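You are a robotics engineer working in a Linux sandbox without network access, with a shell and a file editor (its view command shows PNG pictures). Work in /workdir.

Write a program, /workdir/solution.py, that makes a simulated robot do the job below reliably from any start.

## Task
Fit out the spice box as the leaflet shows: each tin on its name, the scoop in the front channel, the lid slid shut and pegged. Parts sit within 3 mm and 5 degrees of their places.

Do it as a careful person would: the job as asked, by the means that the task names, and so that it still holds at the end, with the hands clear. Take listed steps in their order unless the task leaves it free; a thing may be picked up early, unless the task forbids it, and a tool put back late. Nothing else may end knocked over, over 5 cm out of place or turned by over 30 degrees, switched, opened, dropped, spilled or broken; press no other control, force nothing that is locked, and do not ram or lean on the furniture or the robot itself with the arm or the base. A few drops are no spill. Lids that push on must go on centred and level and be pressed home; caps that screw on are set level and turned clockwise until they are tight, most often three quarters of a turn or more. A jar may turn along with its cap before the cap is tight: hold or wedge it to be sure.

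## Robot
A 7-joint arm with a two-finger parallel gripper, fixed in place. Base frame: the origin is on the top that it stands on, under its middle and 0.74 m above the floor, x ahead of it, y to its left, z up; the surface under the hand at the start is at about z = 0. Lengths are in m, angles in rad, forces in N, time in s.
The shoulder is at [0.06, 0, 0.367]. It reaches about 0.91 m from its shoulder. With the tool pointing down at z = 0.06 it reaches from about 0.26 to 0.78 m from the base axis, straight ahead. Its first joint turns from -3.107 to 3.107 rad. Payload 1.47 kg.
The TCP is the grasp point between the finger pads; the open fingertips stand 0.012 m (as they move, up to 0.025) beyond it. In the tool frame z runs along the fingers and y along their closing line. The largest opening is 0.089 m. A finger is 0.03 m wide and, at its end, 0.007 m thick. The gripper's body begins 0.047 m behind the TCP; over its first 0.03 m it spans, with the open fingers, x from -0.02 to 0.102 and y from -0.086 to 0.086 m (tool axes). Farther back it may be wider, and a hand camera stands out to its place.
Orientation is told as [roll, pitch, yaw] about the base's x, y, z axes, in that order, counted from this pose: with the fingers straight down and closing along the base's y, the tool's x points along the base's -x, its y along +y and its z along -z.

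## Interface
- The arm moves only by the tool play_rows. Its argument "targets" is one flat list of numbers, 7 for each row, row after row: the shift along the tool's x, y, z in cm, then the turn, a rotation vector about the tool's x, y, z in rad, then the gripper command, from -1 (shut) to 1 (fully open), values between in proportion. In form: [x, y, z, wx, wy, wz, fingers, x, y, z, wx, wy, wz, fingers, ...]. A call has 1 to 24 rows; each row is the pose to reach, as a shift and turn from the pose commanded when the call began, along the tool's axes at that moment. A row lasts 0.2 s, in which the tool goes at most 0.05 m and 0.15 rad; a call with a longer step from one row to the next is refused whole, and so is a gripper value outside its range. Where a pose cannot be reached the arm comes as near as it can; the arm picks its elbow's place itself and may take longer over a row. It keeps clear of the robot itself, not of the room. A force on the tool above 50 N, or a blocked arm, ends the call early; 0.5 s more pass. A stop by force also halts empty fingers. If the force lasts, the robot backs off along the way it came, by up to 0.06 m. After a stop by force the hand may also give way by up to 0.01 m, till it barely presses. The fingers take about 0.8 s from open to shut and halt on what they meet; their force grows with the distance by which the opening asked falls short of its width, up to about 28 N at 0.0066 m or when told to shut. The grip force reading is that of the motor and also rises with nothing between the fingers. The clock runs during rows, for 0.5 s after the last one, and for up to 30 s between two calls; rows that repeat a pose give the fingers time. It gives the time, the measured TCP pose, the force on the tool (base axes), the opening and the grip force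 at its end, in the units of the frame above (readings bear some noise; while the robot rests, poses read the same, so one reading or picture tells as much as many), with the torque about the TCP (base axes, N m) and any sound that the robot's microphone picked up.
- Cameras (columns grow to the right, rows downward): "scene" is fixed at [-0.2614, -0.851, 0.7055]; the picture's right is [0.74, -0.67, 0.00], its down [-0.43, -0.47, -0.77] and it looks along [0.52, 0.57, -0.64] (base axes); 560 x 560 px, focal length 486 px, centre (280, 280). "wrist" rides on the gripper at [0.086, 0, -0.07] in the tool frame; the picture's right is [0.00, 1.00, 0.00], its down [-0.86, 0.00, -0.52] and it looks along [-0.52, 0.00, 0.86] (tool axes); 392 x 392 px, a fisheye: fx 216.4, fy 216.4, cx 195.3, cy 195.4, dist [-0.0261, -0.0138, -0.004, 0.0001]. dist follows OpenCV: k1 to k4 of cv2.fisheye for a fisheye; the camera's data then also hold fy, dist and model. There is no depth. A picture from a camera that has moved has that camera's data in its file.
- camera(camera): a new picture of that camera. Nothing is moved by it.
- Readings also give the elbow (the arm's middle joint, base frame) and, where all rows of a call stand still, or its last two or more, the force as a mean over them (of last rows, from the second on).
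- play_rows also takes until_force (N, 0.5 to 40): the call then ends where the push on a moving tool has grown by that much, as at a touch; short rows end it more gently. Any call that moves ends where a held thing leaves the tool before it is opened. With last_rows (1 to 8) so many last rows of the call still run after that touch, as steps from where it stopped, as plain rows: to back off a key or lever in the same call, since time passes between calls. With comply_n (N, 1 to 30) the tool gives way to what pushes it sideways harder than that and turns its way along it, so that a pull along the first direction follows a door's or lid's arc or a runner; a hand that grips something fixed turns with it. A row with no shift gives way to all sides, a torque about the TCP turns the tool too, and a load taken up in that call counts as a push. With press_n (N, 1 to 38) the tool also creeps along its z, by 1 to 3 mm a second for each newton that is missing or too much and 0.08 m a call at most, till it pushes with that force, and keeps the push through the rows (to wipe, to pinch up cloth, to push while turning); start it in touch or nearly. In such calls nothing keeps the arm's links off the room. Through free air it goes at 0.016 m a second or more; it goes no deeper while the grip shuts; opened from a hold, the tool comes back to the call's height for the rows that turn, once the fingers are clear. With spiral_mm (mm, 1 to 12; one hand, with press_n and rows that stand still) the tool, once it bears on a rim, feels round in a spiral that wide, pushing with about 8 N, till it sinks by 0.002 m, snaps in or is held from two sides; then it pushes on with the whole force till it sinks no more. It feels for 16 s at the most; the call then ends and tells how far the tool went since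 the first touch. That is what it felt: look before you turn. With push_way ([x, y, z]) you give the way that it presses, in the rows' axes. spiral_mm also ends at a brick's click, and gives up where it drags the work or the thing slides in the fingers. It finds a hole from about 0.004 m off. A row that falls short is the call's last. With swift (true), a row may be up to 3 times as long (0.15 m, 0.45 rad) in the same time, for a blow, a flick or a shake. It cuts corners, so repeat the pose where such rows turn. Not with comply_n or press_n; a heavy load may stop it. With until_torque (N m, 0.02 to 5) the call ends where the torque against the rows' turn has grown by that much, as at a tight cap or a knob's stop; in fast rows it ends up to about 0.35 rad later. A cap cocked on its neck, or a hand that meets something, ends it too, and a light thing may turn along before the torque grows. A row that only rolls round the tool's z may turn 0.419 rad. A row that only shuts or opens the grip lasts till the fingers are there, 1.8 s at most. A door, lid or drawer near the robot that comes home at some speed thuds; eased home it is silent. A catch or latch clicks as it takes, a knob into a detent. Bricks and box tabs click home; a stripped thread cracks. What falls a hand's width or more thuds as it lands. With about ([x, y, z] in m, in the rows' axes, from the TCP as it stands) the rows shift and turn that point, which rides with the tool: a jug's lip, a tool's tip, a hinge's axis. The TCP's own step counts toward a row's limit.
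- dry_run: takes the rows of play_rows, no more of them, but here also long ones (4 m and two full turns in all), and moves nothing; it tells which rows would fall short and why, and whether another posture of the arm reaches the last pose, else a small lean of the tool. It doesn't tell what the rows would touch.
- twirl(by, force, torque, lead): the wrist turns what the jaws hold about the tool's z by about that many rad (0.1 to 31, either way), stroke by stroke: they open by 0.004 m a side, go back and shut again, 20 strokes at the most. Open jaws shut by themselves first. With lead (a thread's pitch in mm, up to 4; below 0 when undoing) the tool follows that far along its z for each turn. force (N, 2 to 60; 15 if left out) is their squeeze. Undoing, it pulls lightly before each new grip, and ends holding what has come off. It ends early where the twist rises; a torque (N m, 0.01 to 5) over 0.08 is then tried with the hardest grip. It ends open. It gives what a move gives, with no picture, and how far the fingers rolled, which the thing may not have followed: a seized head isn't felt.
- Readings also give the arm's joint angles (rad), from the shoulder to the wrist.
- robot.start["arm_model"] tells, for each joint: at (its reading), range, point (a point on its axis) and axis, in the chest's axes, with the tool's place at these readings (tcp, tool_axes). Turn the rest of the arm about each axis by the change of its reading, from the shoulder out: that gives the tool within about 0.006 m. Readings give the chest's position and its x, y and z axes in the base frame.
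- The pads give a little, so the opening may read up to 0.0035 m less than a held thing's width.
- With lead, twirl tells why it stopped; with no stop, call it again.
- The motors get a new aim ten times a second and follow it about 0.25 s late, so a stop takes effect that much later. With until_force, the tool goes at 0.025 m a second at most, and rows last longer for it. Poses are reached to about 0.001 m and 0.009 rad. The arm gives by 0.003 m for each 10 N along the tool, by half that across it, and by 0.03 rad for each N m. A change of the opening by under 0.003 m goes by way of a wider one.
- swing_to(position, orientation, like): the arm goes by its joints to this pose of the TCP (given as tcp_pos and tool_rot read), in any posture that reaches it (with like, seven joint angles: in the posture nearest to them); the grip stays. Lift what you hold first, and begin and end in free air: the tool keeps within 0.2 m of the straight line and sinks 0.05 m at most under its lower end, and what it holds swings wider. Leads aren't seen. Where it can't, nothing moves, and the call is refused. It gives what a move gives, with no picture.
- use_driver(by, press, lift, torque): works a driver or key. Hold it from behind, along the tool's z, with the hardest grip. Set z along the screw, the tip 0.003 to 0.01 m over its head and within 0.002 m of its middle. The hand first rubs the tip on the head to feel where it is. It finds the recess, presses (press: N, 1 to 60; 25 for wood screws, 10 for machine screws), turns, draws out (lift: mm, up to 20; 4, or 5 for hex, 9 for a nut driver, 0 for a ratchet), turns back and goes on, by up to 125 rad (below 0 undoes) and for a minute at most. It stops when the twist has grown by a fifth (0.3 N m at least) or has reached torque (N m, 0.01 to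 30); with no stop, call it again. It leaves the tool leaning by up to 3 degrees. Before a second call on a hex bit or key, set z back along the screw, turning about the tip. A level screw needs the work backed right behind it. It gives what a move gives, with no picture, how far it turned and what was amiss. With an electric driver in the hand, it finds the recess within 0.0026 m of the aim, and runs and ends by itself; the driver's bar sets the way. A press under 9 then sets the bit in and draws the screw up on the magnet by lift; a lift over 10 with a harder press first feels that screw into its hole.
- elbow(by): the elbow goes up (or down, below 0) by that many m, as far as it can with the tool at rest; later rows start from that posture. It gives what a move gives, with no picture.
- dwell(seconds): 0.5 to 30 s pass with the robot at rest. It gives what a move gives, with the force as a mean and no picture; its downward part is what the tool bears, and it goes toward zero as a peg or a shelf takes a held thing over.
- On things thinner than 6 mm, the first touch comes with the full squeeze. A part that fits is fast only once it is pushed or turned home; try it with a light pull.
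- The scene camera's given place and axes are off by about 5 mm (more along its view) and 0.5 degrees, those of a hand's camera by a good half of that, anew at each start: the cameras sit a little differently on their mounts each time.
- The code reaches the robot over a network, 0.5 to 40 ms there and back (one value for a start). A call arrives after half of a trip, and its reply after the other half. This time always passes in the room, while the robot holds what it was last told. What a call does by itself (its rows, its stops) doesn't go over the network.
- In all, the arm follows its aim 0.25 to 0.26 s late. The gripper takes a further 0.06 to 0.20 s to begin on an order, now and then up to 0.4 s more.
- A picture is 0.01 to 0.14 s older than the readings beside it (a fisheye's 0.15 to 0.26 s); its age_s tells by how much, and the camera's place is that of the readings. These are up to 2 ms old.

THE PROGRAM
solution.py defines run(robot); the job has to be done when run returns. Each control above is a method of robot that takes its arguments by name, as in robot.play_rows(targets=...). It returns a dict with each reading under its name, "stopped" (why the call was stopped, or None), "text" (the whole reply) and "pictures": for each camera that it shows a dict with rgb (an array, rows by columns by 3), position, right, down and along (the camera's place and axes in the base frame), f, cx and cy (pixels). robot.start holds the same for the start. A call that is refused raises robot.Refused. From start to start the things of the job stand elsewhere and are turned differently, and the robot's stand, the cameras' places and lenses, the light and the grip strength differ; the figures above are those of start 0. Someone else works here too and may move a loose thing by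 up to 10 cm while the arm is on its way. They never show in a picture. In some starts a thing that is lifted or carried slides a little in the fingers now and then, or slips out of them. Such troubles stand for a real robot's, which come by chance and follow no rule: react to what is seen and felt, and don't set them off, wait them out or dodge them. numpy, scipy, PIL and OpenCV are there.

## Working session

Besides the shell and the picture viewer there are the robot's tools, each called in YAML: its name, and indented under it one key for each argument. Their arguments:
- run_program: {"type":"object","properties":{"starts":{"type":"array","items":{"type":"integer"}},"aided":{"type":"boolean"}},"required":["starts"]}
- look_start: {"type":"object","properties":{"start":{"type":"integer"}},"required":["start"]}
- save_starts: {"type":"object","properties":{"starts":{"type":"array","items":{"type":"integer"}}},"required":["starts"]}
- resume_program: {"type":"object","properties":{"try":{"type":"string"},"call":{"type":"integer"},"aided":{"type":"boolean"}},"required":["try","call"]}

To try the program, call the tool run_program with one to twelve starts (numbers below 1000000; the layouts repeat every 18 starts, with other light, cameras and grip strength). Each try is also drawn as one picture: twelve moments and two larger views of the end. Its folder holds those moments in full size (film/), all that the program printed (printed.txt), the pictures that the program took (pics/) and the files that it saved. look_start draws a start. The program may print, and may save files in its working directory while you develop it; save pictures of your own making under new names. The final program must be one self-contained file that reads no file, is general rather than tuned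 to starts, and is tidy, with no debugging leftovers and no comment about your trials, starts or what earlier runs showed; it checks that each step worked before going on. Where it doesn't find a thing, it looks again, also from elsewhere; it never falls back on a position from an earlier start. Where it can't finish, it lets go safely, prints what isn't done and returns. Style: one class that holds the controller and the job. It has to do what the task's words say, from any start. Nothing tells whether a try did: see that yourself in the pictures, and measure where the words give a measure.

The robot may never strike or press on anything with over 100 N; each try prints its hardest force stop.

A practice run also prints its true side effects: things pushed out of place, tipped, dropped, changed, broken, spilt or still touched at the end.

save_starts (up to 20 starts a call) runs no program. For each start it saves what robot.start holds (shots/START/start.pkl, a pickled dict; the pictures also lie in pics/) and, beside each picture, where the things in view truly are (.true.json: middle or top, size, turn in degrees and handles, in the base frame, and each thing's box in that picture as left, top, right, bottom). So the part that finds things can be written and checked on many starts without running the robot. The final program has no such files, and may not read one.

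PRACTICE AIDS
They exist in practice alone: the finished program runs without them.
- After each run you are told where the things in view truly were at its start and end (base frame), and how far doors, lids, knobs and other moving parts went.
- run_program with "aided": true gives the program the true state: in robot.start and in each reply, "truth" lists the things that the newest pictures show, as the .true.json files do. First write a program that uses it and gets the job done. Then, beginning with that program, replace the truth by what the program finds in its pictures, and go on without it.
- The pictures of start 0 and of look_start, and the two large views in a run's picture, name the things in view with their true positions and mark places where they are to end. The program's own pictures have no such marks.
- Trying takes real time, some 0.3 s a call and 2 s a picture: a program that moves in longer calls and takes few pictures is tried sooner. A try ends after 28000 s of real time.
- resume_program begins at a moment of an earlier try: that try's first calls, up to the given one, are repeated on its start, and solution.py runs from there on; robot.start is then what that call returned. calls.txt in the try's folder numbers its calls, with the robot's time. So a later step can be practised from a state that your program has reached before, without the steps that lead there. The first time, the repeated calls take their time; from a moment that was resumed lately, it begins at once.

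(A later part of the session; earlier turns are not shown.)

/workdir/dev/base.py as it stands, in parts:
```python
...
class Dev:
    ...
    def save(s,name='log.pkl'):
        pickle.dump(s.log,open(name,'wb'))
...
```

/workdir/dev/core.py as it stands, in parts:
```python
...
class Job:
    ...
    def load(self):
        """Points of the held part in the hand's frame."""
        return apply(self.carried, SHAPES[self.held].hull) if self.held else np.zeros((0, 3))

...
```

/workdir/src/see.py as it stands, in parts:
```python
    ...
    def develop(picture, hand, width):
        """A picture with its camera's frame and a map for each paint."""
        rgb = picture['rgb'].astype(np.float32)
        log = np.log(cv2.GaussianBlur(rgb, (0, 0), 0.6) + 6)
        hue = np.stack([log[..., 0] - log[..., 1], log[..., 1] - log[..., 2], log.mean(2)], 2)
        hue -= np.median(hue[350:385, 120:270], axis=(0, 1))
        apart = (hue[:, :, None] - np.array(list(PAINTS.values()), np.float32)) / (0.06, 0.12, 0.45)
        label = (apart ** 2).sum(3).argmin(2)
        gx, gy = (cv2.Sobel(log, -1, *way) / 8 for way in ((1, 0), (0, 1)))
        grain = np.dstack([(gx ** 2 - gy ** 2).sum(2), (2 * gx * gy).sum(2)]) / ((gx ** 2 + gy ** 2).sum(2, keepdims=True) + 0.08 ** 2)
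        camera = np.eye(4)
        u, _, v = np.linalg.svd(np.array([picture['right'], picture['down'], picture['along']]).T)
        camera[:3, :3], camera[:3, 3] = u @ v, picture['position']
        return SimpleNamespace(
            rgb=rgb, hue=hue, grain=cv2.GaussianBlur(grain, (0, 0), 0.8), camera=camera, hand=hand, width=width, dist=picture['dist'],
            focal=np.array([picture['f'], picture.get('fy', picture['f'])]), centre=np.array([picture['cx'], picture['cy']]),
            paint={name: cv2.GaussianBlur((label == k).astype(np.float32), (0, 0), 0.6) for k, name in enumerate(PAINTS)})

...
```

```bash
cd /workdir; sed -n 1,400p src/job.py
```

```text
    # ---------------------------------------------------------------- handling

    @staticmethod
    def grasps(name, pose):
        """(cost, the hand's pose in the part's frame) for the ways to take a part that can go on to its place."""
        if name == 'peg' and 1.3 < tilt_of(pose) < 1.85:
            level = inv(pose) @ frame(apply(pose, np.array([0, 0, 29 * MM])), np.arctan2(pose[1, 2], pose[0, 2]))
            return [(0, level @ mm(-10.6, 0, 5.1, pitch=45) @ mm(z=25))]
        if tilt_of(pose) > (0.55 if name in (*TINS, 'lid') else 0.2):
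            return []
        if name == 'long divider':
            return [(0, mm(0, 0, 50, yaw)) for yaw in (0, 180)]
        if name == 'short divider':
            return [(0, mm(yaw=yaw) @ mm(22, 0, 50)) for yaw in (0, 180)]
        if name == 'scoop':
            return [(0.3 * (yaw == 0), mm(-25, 0, 28.5, yaw)) for yaw in (0, 180)]
        if name == 'lid':
            return [(abs(yaw) / 30 + back / 60 + abs(lean) / 12, mm(z=20, yaw=yaw + back, pitch=lean) @ mm(z=16 + abs(lean) / 8))
                    for yaw in range(-30, 31, 15) for back in (0, 180) for lean in (0, -15, 15)]
        if name == 'peg':
            return [(0, mm(z=48, yaw=yaw)) for yaw in range(0, 360, 20)]
        return [(abs(lean) / 10, mm(z=40, yaw=yaw, pitch=lean) @ mm(z=19.5 + abs(lean) / 4)) for yaw in (0, 90, 180, 270) for lean in (0, -12)]

    @staticmethod
    def seats(name, place, grasp):
        """(cost, pose in the box's frame) in which a part may be let go."""
        if name == 'scoop':
            return [(0, place @ mm(55, 1.5, 0) @ mm(pitch=14) @ mm(-55))]
        if name == 'peg' and tilt_of(grasp) > 0.3:
            return [(abs(yaw) / 20, place @ frame(yaw=yaw * DEG - np.arctan2(grasp[1, 2], grasp[0, 2]))) for yaw in (0, -20, 20, -40, 40, -70, 70)]
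        if name == 'peg':
            return [(abs(yaw) / 200, place @ frame(yaw=yaw * DEG - angles(grasp)[0])) for yaw in range(-180, 180, 45)]
        if name in TINS:
            return [(3 * (yaw != 0), place @ mm(yaw=yaw)) for yaw in (0, 90, 180, 270)]
        return [(0, place @ mm(yaw=yaw)) for yaw in (0, 180)[:1 + ('divider' in name)]]

    def awkward(self, T):
        """The cost of taking a part with the hand at a pose; it is high near poses that have failed."""
        tips = T @ mm(z=-20)
        return self.strain(T) + sum(3 for B in self.blocked if np.linalg.norm((B @ mm(z=-20) - tips)[:3, 3]) < 0.012
                                    and tilt_of(inv(B) @ T) < 0.35 and abs(B[:3, 1] @ T[:3, 1]) > 0.9)

    def open_way(self, T, wide, near, margin=0.001):
        """Whether the open hand can come down its axis to a pose."""
        return not (any(self.collides(T @ mm(z=z), wide, self.room, 0.005) for z in (0, 60)) or self.collides(T, wide, [ROBOT], 0.01)
                    or any(self.collides(T @ mm(z=z), wide, near, margin) for z in (0, 10, 25, 45)))

    def options(self, name, pose, place, near):
        """(cost, grasp, seat), the best first, for each way to take a part and fit it that looks clear."""
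        out, (usual, width, _) = [], JAWS[name]
        for cost, T in self.grasps(name, pose):
            wide = next((wide for wide in (usual, width + 0.006) if self.open_way(pose @ T, wide, near)), None)
            cost += sum(0.3 * self.collides(pose @ T, usual, near, margin) for margin in (0.003, 0.006))
            for extra, seat in self.seats(name, place, T) if wide else ():
                ends = [self.box @ seat @ T] + [self.box @ frame((RUN_UP, 0, 0)) @ seat @ T] * (name == 'lid')
                out.append((cost + extra + (wide < usual) + self.awkward(pose @ T) + sum(map(self.strain, ends))
                            + 0.05 * turn_of(inv(self.hand) @ pose @ T), grip(T, width, wide), seat))
        return sorted((option for option in out if option[0] < 10), key=first)

    @staticmethod
    def landing_costs(name, grasp):
        """The cost of each landing for a part held so: endless where the hand would lean too far or meet the table or the box."""
        costs, poses = landings(name)
        lean = np.arccos(np.clip(poses[:, 2, :3] @ grasp.held[:3, 2], -1, 1)) / DEG
        points = apply(grasp.held, np.vstack([hand_points(grasp.width), hand_points(grasp.wide)]))
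        x, z = (points @ poses[:, k, :3].T + poses[:, k, 3] for k in (0, 2))
        walled = ((x > -0.001) & (z < 0.072)).any(0) & (np.abs(poses[:, 2, 0]) > 0.9) & (name in DIVIDERS)
        drop = np.maximum(0, -z.min(0) / MM)
        return np.where((lean < 76) & (drop < 2.5) & ~walled, costs + (lean / 50) ** 2 + drop / 2, np.inf)

    @staticmethod
    def bites(name, pose, near, pads, spares, margin):
        """(cost, grasp) for each way to put the open fingers round a part, by the given pads and spare openings."""
        model = SHAPES[name]
        close = [thing for thing in near + [(model, pose)] if within(apply(pose, model.hull), [thing], 0.06).any()]
        for cost, pinch, width, twists in pinches(name, pose):
            places = np.array([mm(aside, 0, finger_reach(width) - depth) for _, aside, depth in pads])
            for roll, turn, (tight, spare) in product(twists, range(0, 360, 10), spares):
                hand, squared = pinch @ mm(roll=roll) @ mm(pitch=turn), pinch @ mm(pitch=turn)
                lean = tilt_of(pose @ hand) / DEG
                if lean < 58:
                    wide = round(width * (np.cos(roll * DEG) + 0.85 * abs(np.sin(roll * DEG))) + spare, 4)
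                    fingers = apply(pose @ hand, places[:, None, :3, 3] + hand_points(wide)[hand_points(wide)[:, 2] < 0.005])
                    for k in np.flatnonzero(~within(fingers.reshape(-1, 3), close, margin).reshape(len(pads), -1).any(1)):
                        for pad in (places[k], places[k] @ mm(yaw=180)):
                            yield cost + pads[k][0] + tight + abs(roll) / 25 + (lean / 50) ** 2, grip(hand @ pad, width, wide, squared @ pad)

    def regrasps(self, name, pose, near):
        """Ways to take a part that only serve to lay it down better, the best first; those by a finger's very corner come last."""
        itself = [(SHAPES[name], np.eye(4))]
        roomy = [(0, 0.02 if on_end(name, pose) else 0.012), (0.6, 0.0065)]
        for pads, spares, margin in ((FIRM_PADS, roomy, 0.001), (FIRM_PADS + SLIGHT_PADS, [(0, 0.0065), (0.6, 0.004)], 0.001),
                                     (FIRM_PADS + SLIGHT_PADS, [(0, 0.0032)], -0.0004)):
            found = [(cost + self.awkward(pose @ grasp.T) + self.landing_costs(name, grasp).min(), grasp)
                     for cost, grasp in sorted(self.bites(name, pose, near, pads, spares, margin), key=first)[:6000]]
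            closing = 0.0015 if spares is roomy else margin - 0.0005
            for cost, grasp in sorted(found, key=first):
                part = local(grasp.T, SHAPES[name].hull)
                if (cost < 22 and part[np.abs(part[:, 0] + 0.035) < 0.07, 2].max() < 0.038
                        and not self.collides(grasp.held, grasp.width, itself, -0.001)
                        and not any(self.collides(grasp.T @ mm(z=z), grasp.wide, itself, margin) for z in (0, 8, 20))
                        and not any(self.collides(pose @ grasp.T, w, self.known(), closing) for w in (grasp.width, round((grasp.width + grasp.wide) / 2, 4)))
                        and self.open_way(pose @ grasp.T, grasp.wide, near, margin)):
                    self.note('regrasp', round(cost, 1), grasp.T, grasp.width, grasp.wide)
                    yield grasp

    def neighbours(self, name, pose, views):
        """What stands so near a part that the fingers have to mind it; other loose parts count once it has strayed."""
        near = [TABLE, (SHAPES['box'], self.box)] + self.boards + self.clips + self.contents()
        point = apply(pose, SHAPES[name].middle)
        loose = {other for other, _ in STEPS[len(self.fitted) + 1:]} if len(views) > 1 else set()
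        for other in sorted(loose | ({'block'} if loose or name == 'peg' else set())):
            model, hiding = SHAPES[other], self.known() + [(SHAPES[name], pose)]
            for _, T in self.scan(model, mm(z=16 if other == 'scoop' else 10), views, point, 0.07 + model.hull[:, 0].max(), 0.002, hiding, most=1):
                T = self.fit(model, T, views, (2, 2, 0, 0, 0, 3 * bool(model.period)), hiding)
                if np.prod(self.support(model, T, views, hiding)) > 0.4 and np.linalg.norm((apply(T, model.middle) - point)[:2]) > 0.012:
                    self.note('near', other, T)
                    near.append((model, T))
        return near

    def can_take(self, pose, grasp):
        goal = pose @ grasp.T
        return self.reachable([goal @ mm(z=60), goal @ mm(z=22), goal, frame((0, 0, 0.012)) @ goal], grasp.wide)

    def look_again(self, name, pose, views):
        """A part's pose with one more picture, taken from right above it."""
        middle = apply(pose, SHAPES[name].middle)
        rests = [frame((-middle[0], -middle[1], 0)) @ pose]
        if len(views) == 1:
            rests += [laid(name, 90 * (tilt_of(pose) > 1), 0, z) for z in self.levels(name, middle, 0)]
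        mark, now = self.spot(name, views + [self.look()], middle, 0.008, rests)
        if mark < 0.33:
            raise Trouble(f'the {name} is no longer where it was seen')
        spins = (0, 180) if SHAPES[name].period else range(360)
        return min((now @ mm(yaw=spin) for spin in spins), key=lambda T: turn_of(inv(pose) @ T))

    def take(self, name, pose, grasp, views=None):
        """Grip a part; with the pictures that showed it, look once more first."""
        self.opening = grasp.wide
        self.travel(pose @ grasp.T @ mm(z=60))
        pose = self.look_again(name, pose, views) if views else pose
        goal, middle = pose @ grasp.T, apply(pose, SHAPES[name].middle)
        self.last_seen = middle * (1, 1, 0)
        self.blocked.append(goal)
        self.settle(goal @ mm(z=22))
        # Fingertips that go down almost to a top feel for that top, then rise by their arc.
        low = (apply(goal, hand_points(grasp.width))[:, 2].min() < apply(pose, SHAPES[name].hull)[:, 2].min() + 0.002
               or self.collides(mm(z=-2.5) @ goal, grasp.width, self.woodwork(), 0))
        arc = (finger_reach(grasp.width) - finger_reach(grasp.wide)) * MM
        met = self.touch(goal @ frame((0, 0, -(arc + 0.002) * low)), 3, 0.002)
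        if met and (inv(goal) @ self.hand)[2, 3] > 0.003:
            raise Trouble(f'the fingers met something on their way to the {name}')
        if met:
            self.move(frame((0, 0, arc + 0.0005)) @ self.hand, rest=1)
        elif np.abs((inv(goal) @ self.hand)[:2, 3]).max() > 0.6 * MM:
            self.settle(goal)
        self.fingers(0)
        self.note('grip', name, self.state['width'], inv(goal) @ self.hand, met)
        if not grasp.width - 0.002 < self.state['width'] < grasp.width + 0.005:
            raise Trouble(f'the fingers did not close on the {name}')
        # The pads centre and square the part, so only the hand's miss along their faces counts.
        miss = inv(goal) @ self.hand
        self.gripped = self.carried = inv(grasp.held @ frame(miss[:3, 3] * (1, 0, 1), pitch=angles(miss)[1]))
        self.held, self.grasp, self.blocked = name, grasp, []
        self.last_seen, self.standing, self.ceiling = None, None, 0.0
        self.emptied.append(middle)
        self.parked = [p for p in self.parked if np.linalg.norm((p - middle)[:2]) > 0.06]

    def lift(self):
        """Draw the part just taken out of its holder, giving way to any push from the side, and bring it out from under the robot's plate."""
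        rise = 24 if self.held == 'peg' else 14
        top = self.hand[2, 3] + rise * MM
        for _ in range(6):
            push = np.array(self.state['ft_force']) * (1, 1, 0)
            if np.linalg.norm(push) > 2.5:
                self.note('relieve', push)
                self.move(mm(*0.15 * push) @ self.hand, rest=1)
            if not self.touch(frame((0, 0, top - self.hand[2, 3])) @ self.hand, 8, 0.004):
                break
        else:
            self.let_go(self.grasp.wide)
            raise Trouble('the part does not come free')
        up = mm(z=40 - rise) @ self.hand
        self.move(up if tilt_of(up) < 0.1 or plate_gap(up[None, :3, 3]) > 0.09 else self.hand @ mm(z=40 - rise), step=0.015)
        out = frame((*0.01 * (self.hand[:2, 3] - AXIS) / radius(self.hand[:3, 3]), 0))
        clear = self.hand
        while plate_gap(apply(clear, self.load())) < 0.012 or (self.held == 'lid' and radius(clear[:3, 3]) < 0.21):
            clear = out @ clear
        self.move(clear, step=0.015)

    def check_hold(self, view):
        """Measure how a tin, the lid or the peg sits in the fingers now; it may have slid down or swung between the pads."""
        model, pivot = SHAPES[self.held], frame((view.hand @ mm(z=-18))[:3, 3], angles(view.hand)[0])
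        play = {'peg': (0.3, 0.3, 2, 0.5, 0.7, 0), 'lid': (0.7, 0.7, 2, 2, 3, 2)}.get(self.held, (0.4, 0.4, 2, 0.7, 2, 0))

        def fitted(start):
            T = self.fit(model, pivot @ start @ inv(pivot) @ view.hand @ self.gripped, [view], play, pivot=pivot)
            return self.support(model, T, [view])[0], inv(view.hand) @ T

        mark, self.carried = fitted(np.eye(4))
        spin = max(range(-40, 41, 4), key=lambda yaw: fitted(mm(yaw=yaw))[0]) if self.held == 'lid' and mark < 0.65 else 0
        swings = (0,) if self.held == 'peg' else (0, -4, 4, -9, 9)
        slid = max((fitted(mm(z=z, pitch=pitch) @ mm(yaw=spin)) for z in (0, -3, -6, -9) for pitch in swings), key=first)
        self.note('hold', self.held, round(mark, 2), mm(z=18) @ self.carried @ inv(self.gripped) @ mm(z=-18),
                  round(slid[0], 2), mm(z=18) @ slid[1] @ inv(self.gripped) @ mm(z=-18))
        if self.held == 'lid' and slid[0] < 0.45:
            raise Trouble('the lid has shifted in the fingers')
        if slid[0] > mark + 0.12:
            self.gripped = self.carried = slid[1]

    def hand_for(self, pose):
        """The hand's pose that puts the held part at a pose in the box's frame."""
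        return self.box @ pose @ inv(self.carried)

    def held_pose(self):
        """The held part's pose in the box's frame."""
        return inv(self.box) @ self.hand @ self.carried

    def line_up(self, pose):
        """Bring the held part to a pose in the box's frame, measuring both the box and the hold there."""
        for _ in range(4):
            self.travel(self.hand_for(pose))
            view = self.look()
            if self.held in (*TINS, 'lid', 'peg'):
                self.check_hold(view)
            if self.see_box(view) and np.linalg.norm((self.hand_for(pose) - self.hand)[:3, 3]) < 0.008:
                return
        raise Trouble('the box keeps moving')

    def depth_left(self, seat):
        return self.held_pose()[2, 3] - seat[2, 3]

    def let_go(self, opening=None):
        name = self.part_with()
        self.fingers(opening or JAWS[name][2])
        self.move(self.hand @ mm(z=20), step=0.008)
        self.move(self.hand @ mm(z=25) if opening else frame((0, 0, 0.05)) @ self.hand)

    def clearings(self, name, rest):
        """(cost, pose) for a part let go in some way on free table; a divider on end is to lean on a wall of the box."""
        model, gap = SHAPES[name], self.free_table(self.overview)
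        if on_end(name, rest):
            walls = [self.box @ mm(yaw=yaw) @ mm(-4 - (80.5 if yaw % 180 else 95.5), y) for yaw in range(0, 360, 90) for y in (-45, -20, 20, 45)]
            return [(8 * (gap(apply(T, MM * lattice([-18], (-24, 0, 24), [0]))).min() < 0.003), T @ rest) for T in walls]
        size = np.linalg.norm((model.hull - model.middle)[:, :2], axis=1).max()
        spots = lattice(np.arange(0, 0.7, 0.02), np.arange(-0.6, 0.6, 0.02), [0])
        room = np.min([gap(spots)] + [np.linalg.norm((spots - p)[:, :2], axis=1) - 0.05 for p in self.parked], axis=0)
        costs = 60 * np.maximum(0, size + 0.05 - room) + 1.5 * np.linalg.norm(spots - self.hand[:3, 3], axis=1)
        costs += 1.5 * within(spots + (0, 0, 0.01), self.room, size + 0.15)
        costs[(radius(spots) < 0.27) | (radius(spots) > 0.55) | (plate_gap(spots[:, None]) < size + 0.04)] = np.inf
        out = []
        for _ in range(5):
            spot = spots[costs.argmin()]
            out += [(costs.min(), frame(spot, yaw * DEG) @ rest) for yaw in range(0, 360, 20)]
            costs[np.linalg.norm(spots - spot, axis=1) < 0.08] = np.inf
        return out

    def parking(self, name, place):
        """A pose on the table for the held part, in reach of the hand as it holds it now and as it will take it next."""
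        costs, rests, near = self.landing_costs(name, self.grasp), landings(name)[1], [(SOLID_BOX, self.box)]
        tall = near + [(slab(*model.blocks[0, 1, :2] / MM, 58), T) for model, T in self.boards]

        def cost(T):
            goal = T @ inv(self.carried)
            yaw, pitch, roll = angles(goal)
            if self.grasps(name, T):
                ahead = min([option[0] for option in self.options(name, T, place, near)] + [10])
            else:
                later = T @ mm(40 * T[2, 0], 0, 22, pitch=45 * T[2, 0]) @ mm(z=15) if on_end(name, T) else frame(goal[:3, 3], yaw, -pitch, -roll)
                ahead = min(self.strain(later @ mm(yaw=yaw)) + 10 * self.collides(later @ mm(yaw=yaw), self.grasp.wide, self.room, 0.01) for yaw in (0, 180))
            return (self.strain(goal) + ahead + 3 * self.collides(goal, self.grasp.wide, tall, 0.005)
                    + sum(1.5 for p in self.emptied if np.linalg.norm((p - apply(T, SHAPES[name].middle))[:2]) < 0.04)
                    + 30 * (not self.open_way(goal, self.grasp.wide, near) or self.collides(goal, self.grasp.wide, self.room, 0.02, self.load())))

        for k in np.argsort(costs)[:min(6, np.isfinite(costs).sum())]:
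            for mark, T in sorted(((extra + cost(T), T) for extra, T in self.clearings(name, rests[k])), key=first)[:8]:
                goal = T @ inv(self.carried)
                later = self.options(name, T, place, near)[:4]
                if (mark < 25 and self.reachable([frame((0, 0, 0.04)) @ goal, goal, goal @ mm(z=45)], self.opening)
                        and (not later or any(self.can_take(T, grasp) for _, grasp, _ in later))):
                    self.note('park', round(costs[k], 1), round(mark, 1), T, goal)
                    return T
        raise Trouble(f'found no place to lay the {name} down')

    def set_aside(self, name, place):
        """Put the held part down in the best way that its grasp allows."""
        for _ in range(3):
            pose = self.parking(name, place)
            goal = pose @ inv(self.carried)
            self.travel(frame((0, 0, max(0.03, self.clear_height(goal) - goal[2, 3]))) @ goal)
            self.touch(frame((0, 0, -0.012)) @ goal, 1.5, 0.003)
            if self.hand[2, 3] - goal[2, 3] < 0.016:
                break
            self.parked.append(apply(pose, SHAPES[name].middle))
        else:
            raise Trouble(f'something is in the way wherever the {name} is to be laid down')
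        if 'divider' in name and tilt_of(pose) < 0.1:
            self.touch(frame((0, 0, -0.006)) @ self.hand, 4, 0.002)
        elif on_end(name, pose):
            self.move(mm(z=1.5) @ self.hand)
            lean = pose[:2, 0] * pose[2, 0]
            self.touch(mm(*10 * lean / np.linalg.norm(lean)) @ self.hand, 0.7, 0.001)
            self.touch(mm(z=-4) @ self.hand, 0.7, 0.001)
        self.note('laid', self.hand @ self.carried)
        pose = self.hand @ self.carried
        self.let_go(self.grasp.width + 0.012)
        if on_end(name, pose):
            self.standing, self.ceiling = pose, apply(pose, SHAPES[name].hull)[:, 2].max() + 0.02

    def drag_clear(self, name, pose, near):
        """Hook the shut fingers behind a part that cannot be gripped where it lies, and draw it toward free room."""
        model = SHAPES[name]
        hull, middle = apply(pose, model.hull), apply(pose, model.middle)
        low, top = hull[:, 2].min(), hull[:, 2].max()
        beside = [thing for thing in near + self.room if not within(np.array([[*middle[:2], low - 0.004]]), [thing], 0)[0]]

        def crowding(yaw):
            way = [hull + far * frame(yaw=yaw)[:3, 0] for far in (0.015, 0.035, 0.055)]
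            return (sum(within(points, beside, margin).mean() for points in way for margin in (0, 0.012, 0.03))
                    + 60 * max(0, 0.08 - plate_gap(way[-1])))

        yaws = sorted(np.arange(0, 360, 20) * DEG, key=crowding)[:3]
        for z, yaw, lean in product((max(top - 0.009, low + 0.001), top - 0.003), yaws, (0, 15, 30, 36, 42)):
            start = frame((*middle[:2], z), yaw)
            hooks = [start @ mm(-back, pitch=lean) @ mm(-15, 0, finger_reach(0), 180) for back in range(4, 60, 2)]
            hook = next((mm(*-2 * start[:3, 0]) @ T for T in hooks if self.open_way(T, 0.0, near + [(model, pose)])), None)
            if hook is not None and self.reachable([mm(z=7) @ hook @ mm(z=50), mm(z=7) @ hook, hook], 0.0):
                break
        else:
            raise Trouble(f'found no way to take the {name}')
        self.opening, self.last_seen = 0.0, (middle + 0.04 * start[:3, 0]) * (1, 1, 0)
        self.travel(mm(z=7) @ hook @ mm(z=50))
        self.settle(mm(z=7) @ hook @ mm(z=15))
        if self.touch(mm(z=7) @ hook, 2, 0.002) or self.touch(hook, 2, 0.002):
            self.move(mm(z=1) @ self.hand)
        self.note('hook', hook, self.hand)
        stations = [mm(*far * start[:3, 0]) @ self.hand for far in range(5, 56, 5)]
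        free = list(takewhile(lambda T: not self.collides(mm(z=1) @ T, 0.0, near + self.room, 0.0), stations))
        self.touch((free or stations[:1])[-1], 1.5)
        self.move(mm(*-4 * start[:3, 0]) @ self.hand @ mm(z=40), step=0.012)

    def tip_up(self, name, pose, near):
        """Raise the knob of a tin that lies in a cell: one pad draws the upper rim of its top back and up."""
        rim = max(apply(pose, MM * ring(23.5, 30, 72)), key=itemgetter(2))
        start = frame(rim, np.arctan2(pose[1, 2], pose[0, 2]) - np.pi / 2)
        for depth, (wide, roll), gap in product((7, 5, 3.5), ((37, 8), (37, 14), (37, 2), (22, 16), (22, 24)), (3, 5, 7, 1.2)):
            hook = start @ mm(0, gap, -depth, roll=-roll) @ mm(0, -wide / 2, finger_reach(wide * MM))
            hook = min(hook, hook @ mm(yaw=180), key=self.strain)
            if self.open_way(hook, wide * MM, near + [(SHAPES[name], pose)], 0) and self.reachable([hook @ mm(z=50), hook], wide * MM):
                break
        else:
            raise Trouble(f'the {name} is stuck in a cell')
        self.opening = wide * MM
        self.travel(hook @ mm(z=50))
        self.settle(hook @ mm(z=15))
        self.touch(hook, 2, 0.002)
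        self.note('tip', depth, wide, roll, gap, inv(hook) @ self.hand)
        self.fingers(0)
        self.touch(mm(z=16) @ self.hand, 14, 0.002)
        self.fingers(wide * MM)
        self.move(self.hand @ mm(z=30), step=0.012)

    def fetch(self, name, place):
        """Find a part and take it in a way that suits its place, turning it over first if need be; returns its seat."""
        pose, views = self.find(name)
        if name in CLIPS and len(views) == 1 and pose[2, 3] > 0.008:
            self.clips.append((CLIPS[name], pose))
        for turns_left in range(7, -1, -1):
            if len(views) > 1:
                self.last_seen = apply(pose, SHAPES[name].middle) * (1, 1, 0)
                self.ceiling = max(self.ceiling, apply(pose, SHAPES[name].hull)[:, 2].max() + 0.015)
            near = self.neighbours(name, pose, views)
            pose = self.lettering(name, pose, views[0]) if name in TINS and tilt_of(pose) < 0.55 else pose
            for _, grasp, seat in self.options(name, pose, place, near)[:8]:
                if self.can_take(pose, grasp):
                    self.note('take', name, round(_, 1), pose @ grasp.T)
                    self.take(name, pose, grasp, views)
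                    if not self.in_groove():
                        self.lift()
                    return seat
            if not turns_left:
                break
            if len(views) == 1:
                mark, pose, views = self.study(name, apply(pose, SHAPES[name].middle))
                if mark > 0.36:
                    continue
                raise Trouble(f'the {name} is not where it seemed to be')
            if name in TINS and 0.96 < tilt_of(pose) < 1.8 and within(apply(pose, SHAPES[name].middle)[None], [(SOLID_BOX, self.box)], -0.02)[0]:
                self.tip_up(name, pose, near)
            elif grasp := next((g for g in islice(self.regrasps(name, pose, near), 60) if self.can_take(pose, g)), None):
                self.take(name, pose, grasp)
                self.lift()
                self.set_aside(name, place)
            else:
                self.drag_clear(name, pose, near)
            pose, views = self.find(name)
        raise Trouble(f'the {name} could not be turned the right way up')

    # ------------------------------------------------------------- the fitting
```

```bash
cd /workdir; awk '$2>740 && $2<1000' runs/059_start103/calls.txt | tr '\n' ';' | sed 's/ s play_rows/p/g; s/ s camera/C/g; s/ s dry_run/d/g' | cut -c1-5000
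```

```text
555 740.4p;556 741.5p;557 742.7p;558 743.8p;559 746.7p;560 747.6p;561 748.7p;562 749.9p;563 750.8p;564 752.1p;565 753.0p;566 753.9p;567 754.6p;568 757.8p;569 758.5p;570 759.6 s dwell;571 759.6C;572 761.6p;573 762.7p;574 763.9p;575 767.4p;576 768.3p;577 769.0p;578 770.2p;579 771.2p;580 772.1p;581 773.3p;582 774.2p;583 775.3p;584 776.5p;585 778.1p;586 779.2 s dwell;587 779.2C;588 781.2p;589 782.0p;590 784.1p;591 785.3p;592 786.4p;593 787.5p;594 788.6p;595 789.7p;596 790.9p;597 793.1p;598 794.0p;599 796.3p;600 797.9p;601 799.0p;602 800.2 s dwell;603 800.2C;604 804.1p;605 805.5 s elbow;606 806.2p;607 807.3 s dwell;608 807.4C;609 808.0d;610 809.6p;611 810.9p;612 812.0 s dwell;613 812.0C;614 815.9p;615 817.0p;616 818.1p;617 819.2p;618 820.4p;619 821.5p;620 822.6p;621 825.3p;622 826.2p;623 827.4p;624 828.5p;625 829.6p;626 830.7p;627 831.8p;628 832.9p;629 834.1p;630 835.2p;631 836.1p;632 837.0p;633 838.3p;634 839.2p;635 840.0p;636 840.7p;637 840.7d;638 840.7d;639 840.7d;640 840.8d;641 840.8d;642 840.8d;643 847.7d;644 847.8d;645 847.9d;646 848.0d;647 848.1d;648 848.2d;649 848.4d;650 848.5d;651 849.2p;652 849.2d;653 849.2d;654 849.2d;655 849.3d;656 849.3d;657 849.3d;658 856.2d;659 856.3d;660 856.4d;661 856.5d;662 856.6d;663 856.7d;664 856.8d;665 856.9d;666 860.3p;667 861.0p;668 861.0d;669 861.0d;670 861.0d;671 861.1d;672 861.1d;673 861.1d;674 869.2d;675 869.4d;676 869.5d;677 869.6d;678 869.7d;679 869.8d;680 869.9d;681 870.0d;682 870.8p;683 870.8d;684 870.8d;685 870.8d;686 870.8d;687 870.9d;688 870.9d;689 878.5d;690 878.6d;691 878.7d;692 878.8d;693 878.9d;694 879.0d;695 879.1d;696 879.2d;697 882.3p;698 883.0p;699 883.0d;700 883.0d;701 883.0d;702 883.1d;703 883.1d;704 883.1d;705 890.2d;706 890.3d;707 890.4d;708 890.5d;709 890.5d;710 890.6d;711 890.7d;712 890.8d;713 891.5p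;714 891.6d;715 891.6d;716 891.6d;717 891.6d;718 891.6d;719 891.6d;720 897.8d;721 897.9d;722 898.0d;723 898.1d;724 898.2d;725 898.3d;726 898.4d;727 898.5d;728 902.0p;729 902.7p;730 902.7d;731 902.7d;732 902.8d;733 902.8d;734 902.8d;735 902.8d;736 907.2 s swing_to;737 913.2d;738 913.2d;739 915.7p;740 916.4p;741 919.4p;742 920.3p;743 926.5d;744 926.5d;745 931.1p;746 934.3p;747 935.1p;748 938.8p;749 939.7p;750 946.0d;751 946.1d;752 948.4p;753 949.1p;754 952.9p;755 953.8p;756 955.1p;757 955.1d;758 956.3p;759 956.3d;760 957.4p;761 957.4d;762 958.5p;763 958.5d;764 959.7p;765 962.2 s swing_to;766 968.5d;767 968.5d;768 973.4p;769 974.1p;770 977.9p;771 978.8p;772 985.1d;773 985.2d;774 987.3p;775 991.0p;776 991.9p;777 997.9d;778 998.0d;
```

```bash
cd /workdir; ls runs/059_start103/pics | grep png | tr '\n' ' ' | cut -c1-1500; python - <<'E'
import json,glob
from PIL import Image
import numpy as np
R='runs/059_start103/'
fs=[R+'pics/%03d_wrist.png'%k for k in (603,608,613)]
im=Image.new('RGB',(392*3,392+560))
for i,f in enumerate(fs):
    im.paste(Image.open(f),(392*i,0))
    print(json.load(open(f[:-3]+'json')))
a=Image.open(R+'film/08_786s.png');b=Image.open(R+'film/09_926s.png');print(a.size)
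im.paste(a.resize((560,560*a.size[1]//a.size[0])),(0,392));im.paste(b.resize((560,560*a.size[1]//a.size[0])),(570,392))
im.save('v/a.png')
E
```

```text
000_scene.png 000_wrist.png 008_wrist.png 013_wrist.png 016_wrist.png 020_wrist.png 025_wrist.png 030_wrist.png 033_wrist.png 038_wrist.png 042_wrist.png 046_wrist.png 051_wrist.png 056_wrist.png 060_wrist.png 064_wrist.png 070_wrist.png 098_wrist.png 1001_wrist.png 1005_wrist.png 1010_wrist.png 1013_wrist.png 1017_wrist.png 1020_wrist.png 1025_wrist.png 1028_wrist.png 1033_wrist.png 1058_wrist.png 120_wrist.png 125_wrist.png 130_wrist.png 152_wrist.png 177_wrist.png 180_wrist.png 185_wrist.png 206_wrist.png 229_wrist.png 234_wrist.png 238_wrist.png 254_wrist.png 268_wrist.png 272_wrist.png 277_wrist.png 298_wrist.png 318_wrist.png 345_wrist.png 349_wrist.png 353_wrist.png 381_wrist.png 400_wrist.png 405_wrist.png 409_wrist.png 427_wrist.png 450_wrist.png 454_wrist.png 459_wrist.png 479_wrist.png 503_wrist.png 507_wrist.png 512_wrist.png 535_wrist.png 539_wrist.png 543_wrist.png 547_wrist.png 550_wrist.png 556_wrist.png 573_wrist.png 592_wrist.png 596_wrist.png 601_wrist.png 622_wrist.png 638_wrist.png 655_wrist.png 660_wrist.png 665_wrist.png 877_wrist.png 885_wrist.png 889_wrist.png 893_wrist.png 896_wrist.png 899_wrist.png 904_wrist.png 923_wrist.png 934_wrist.png 939_wrist.png 944_wrist.png 949_wrist.png 954_wrist.png 959_wrist.png 964_wrist.png 969_wrist.png 974_wrist.png 980_wrist.png 985_wrist.png 990_wrist.png 997_wrist.png Traceback (most recent call last):
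  File "<stdin>", line 8, in <module>
    fp = builtins.open(filename, "rb")
FileNotFoundError: [Errno 2] No such file or directory: 'runs/059_start103/pics/603_wrist.png'
```

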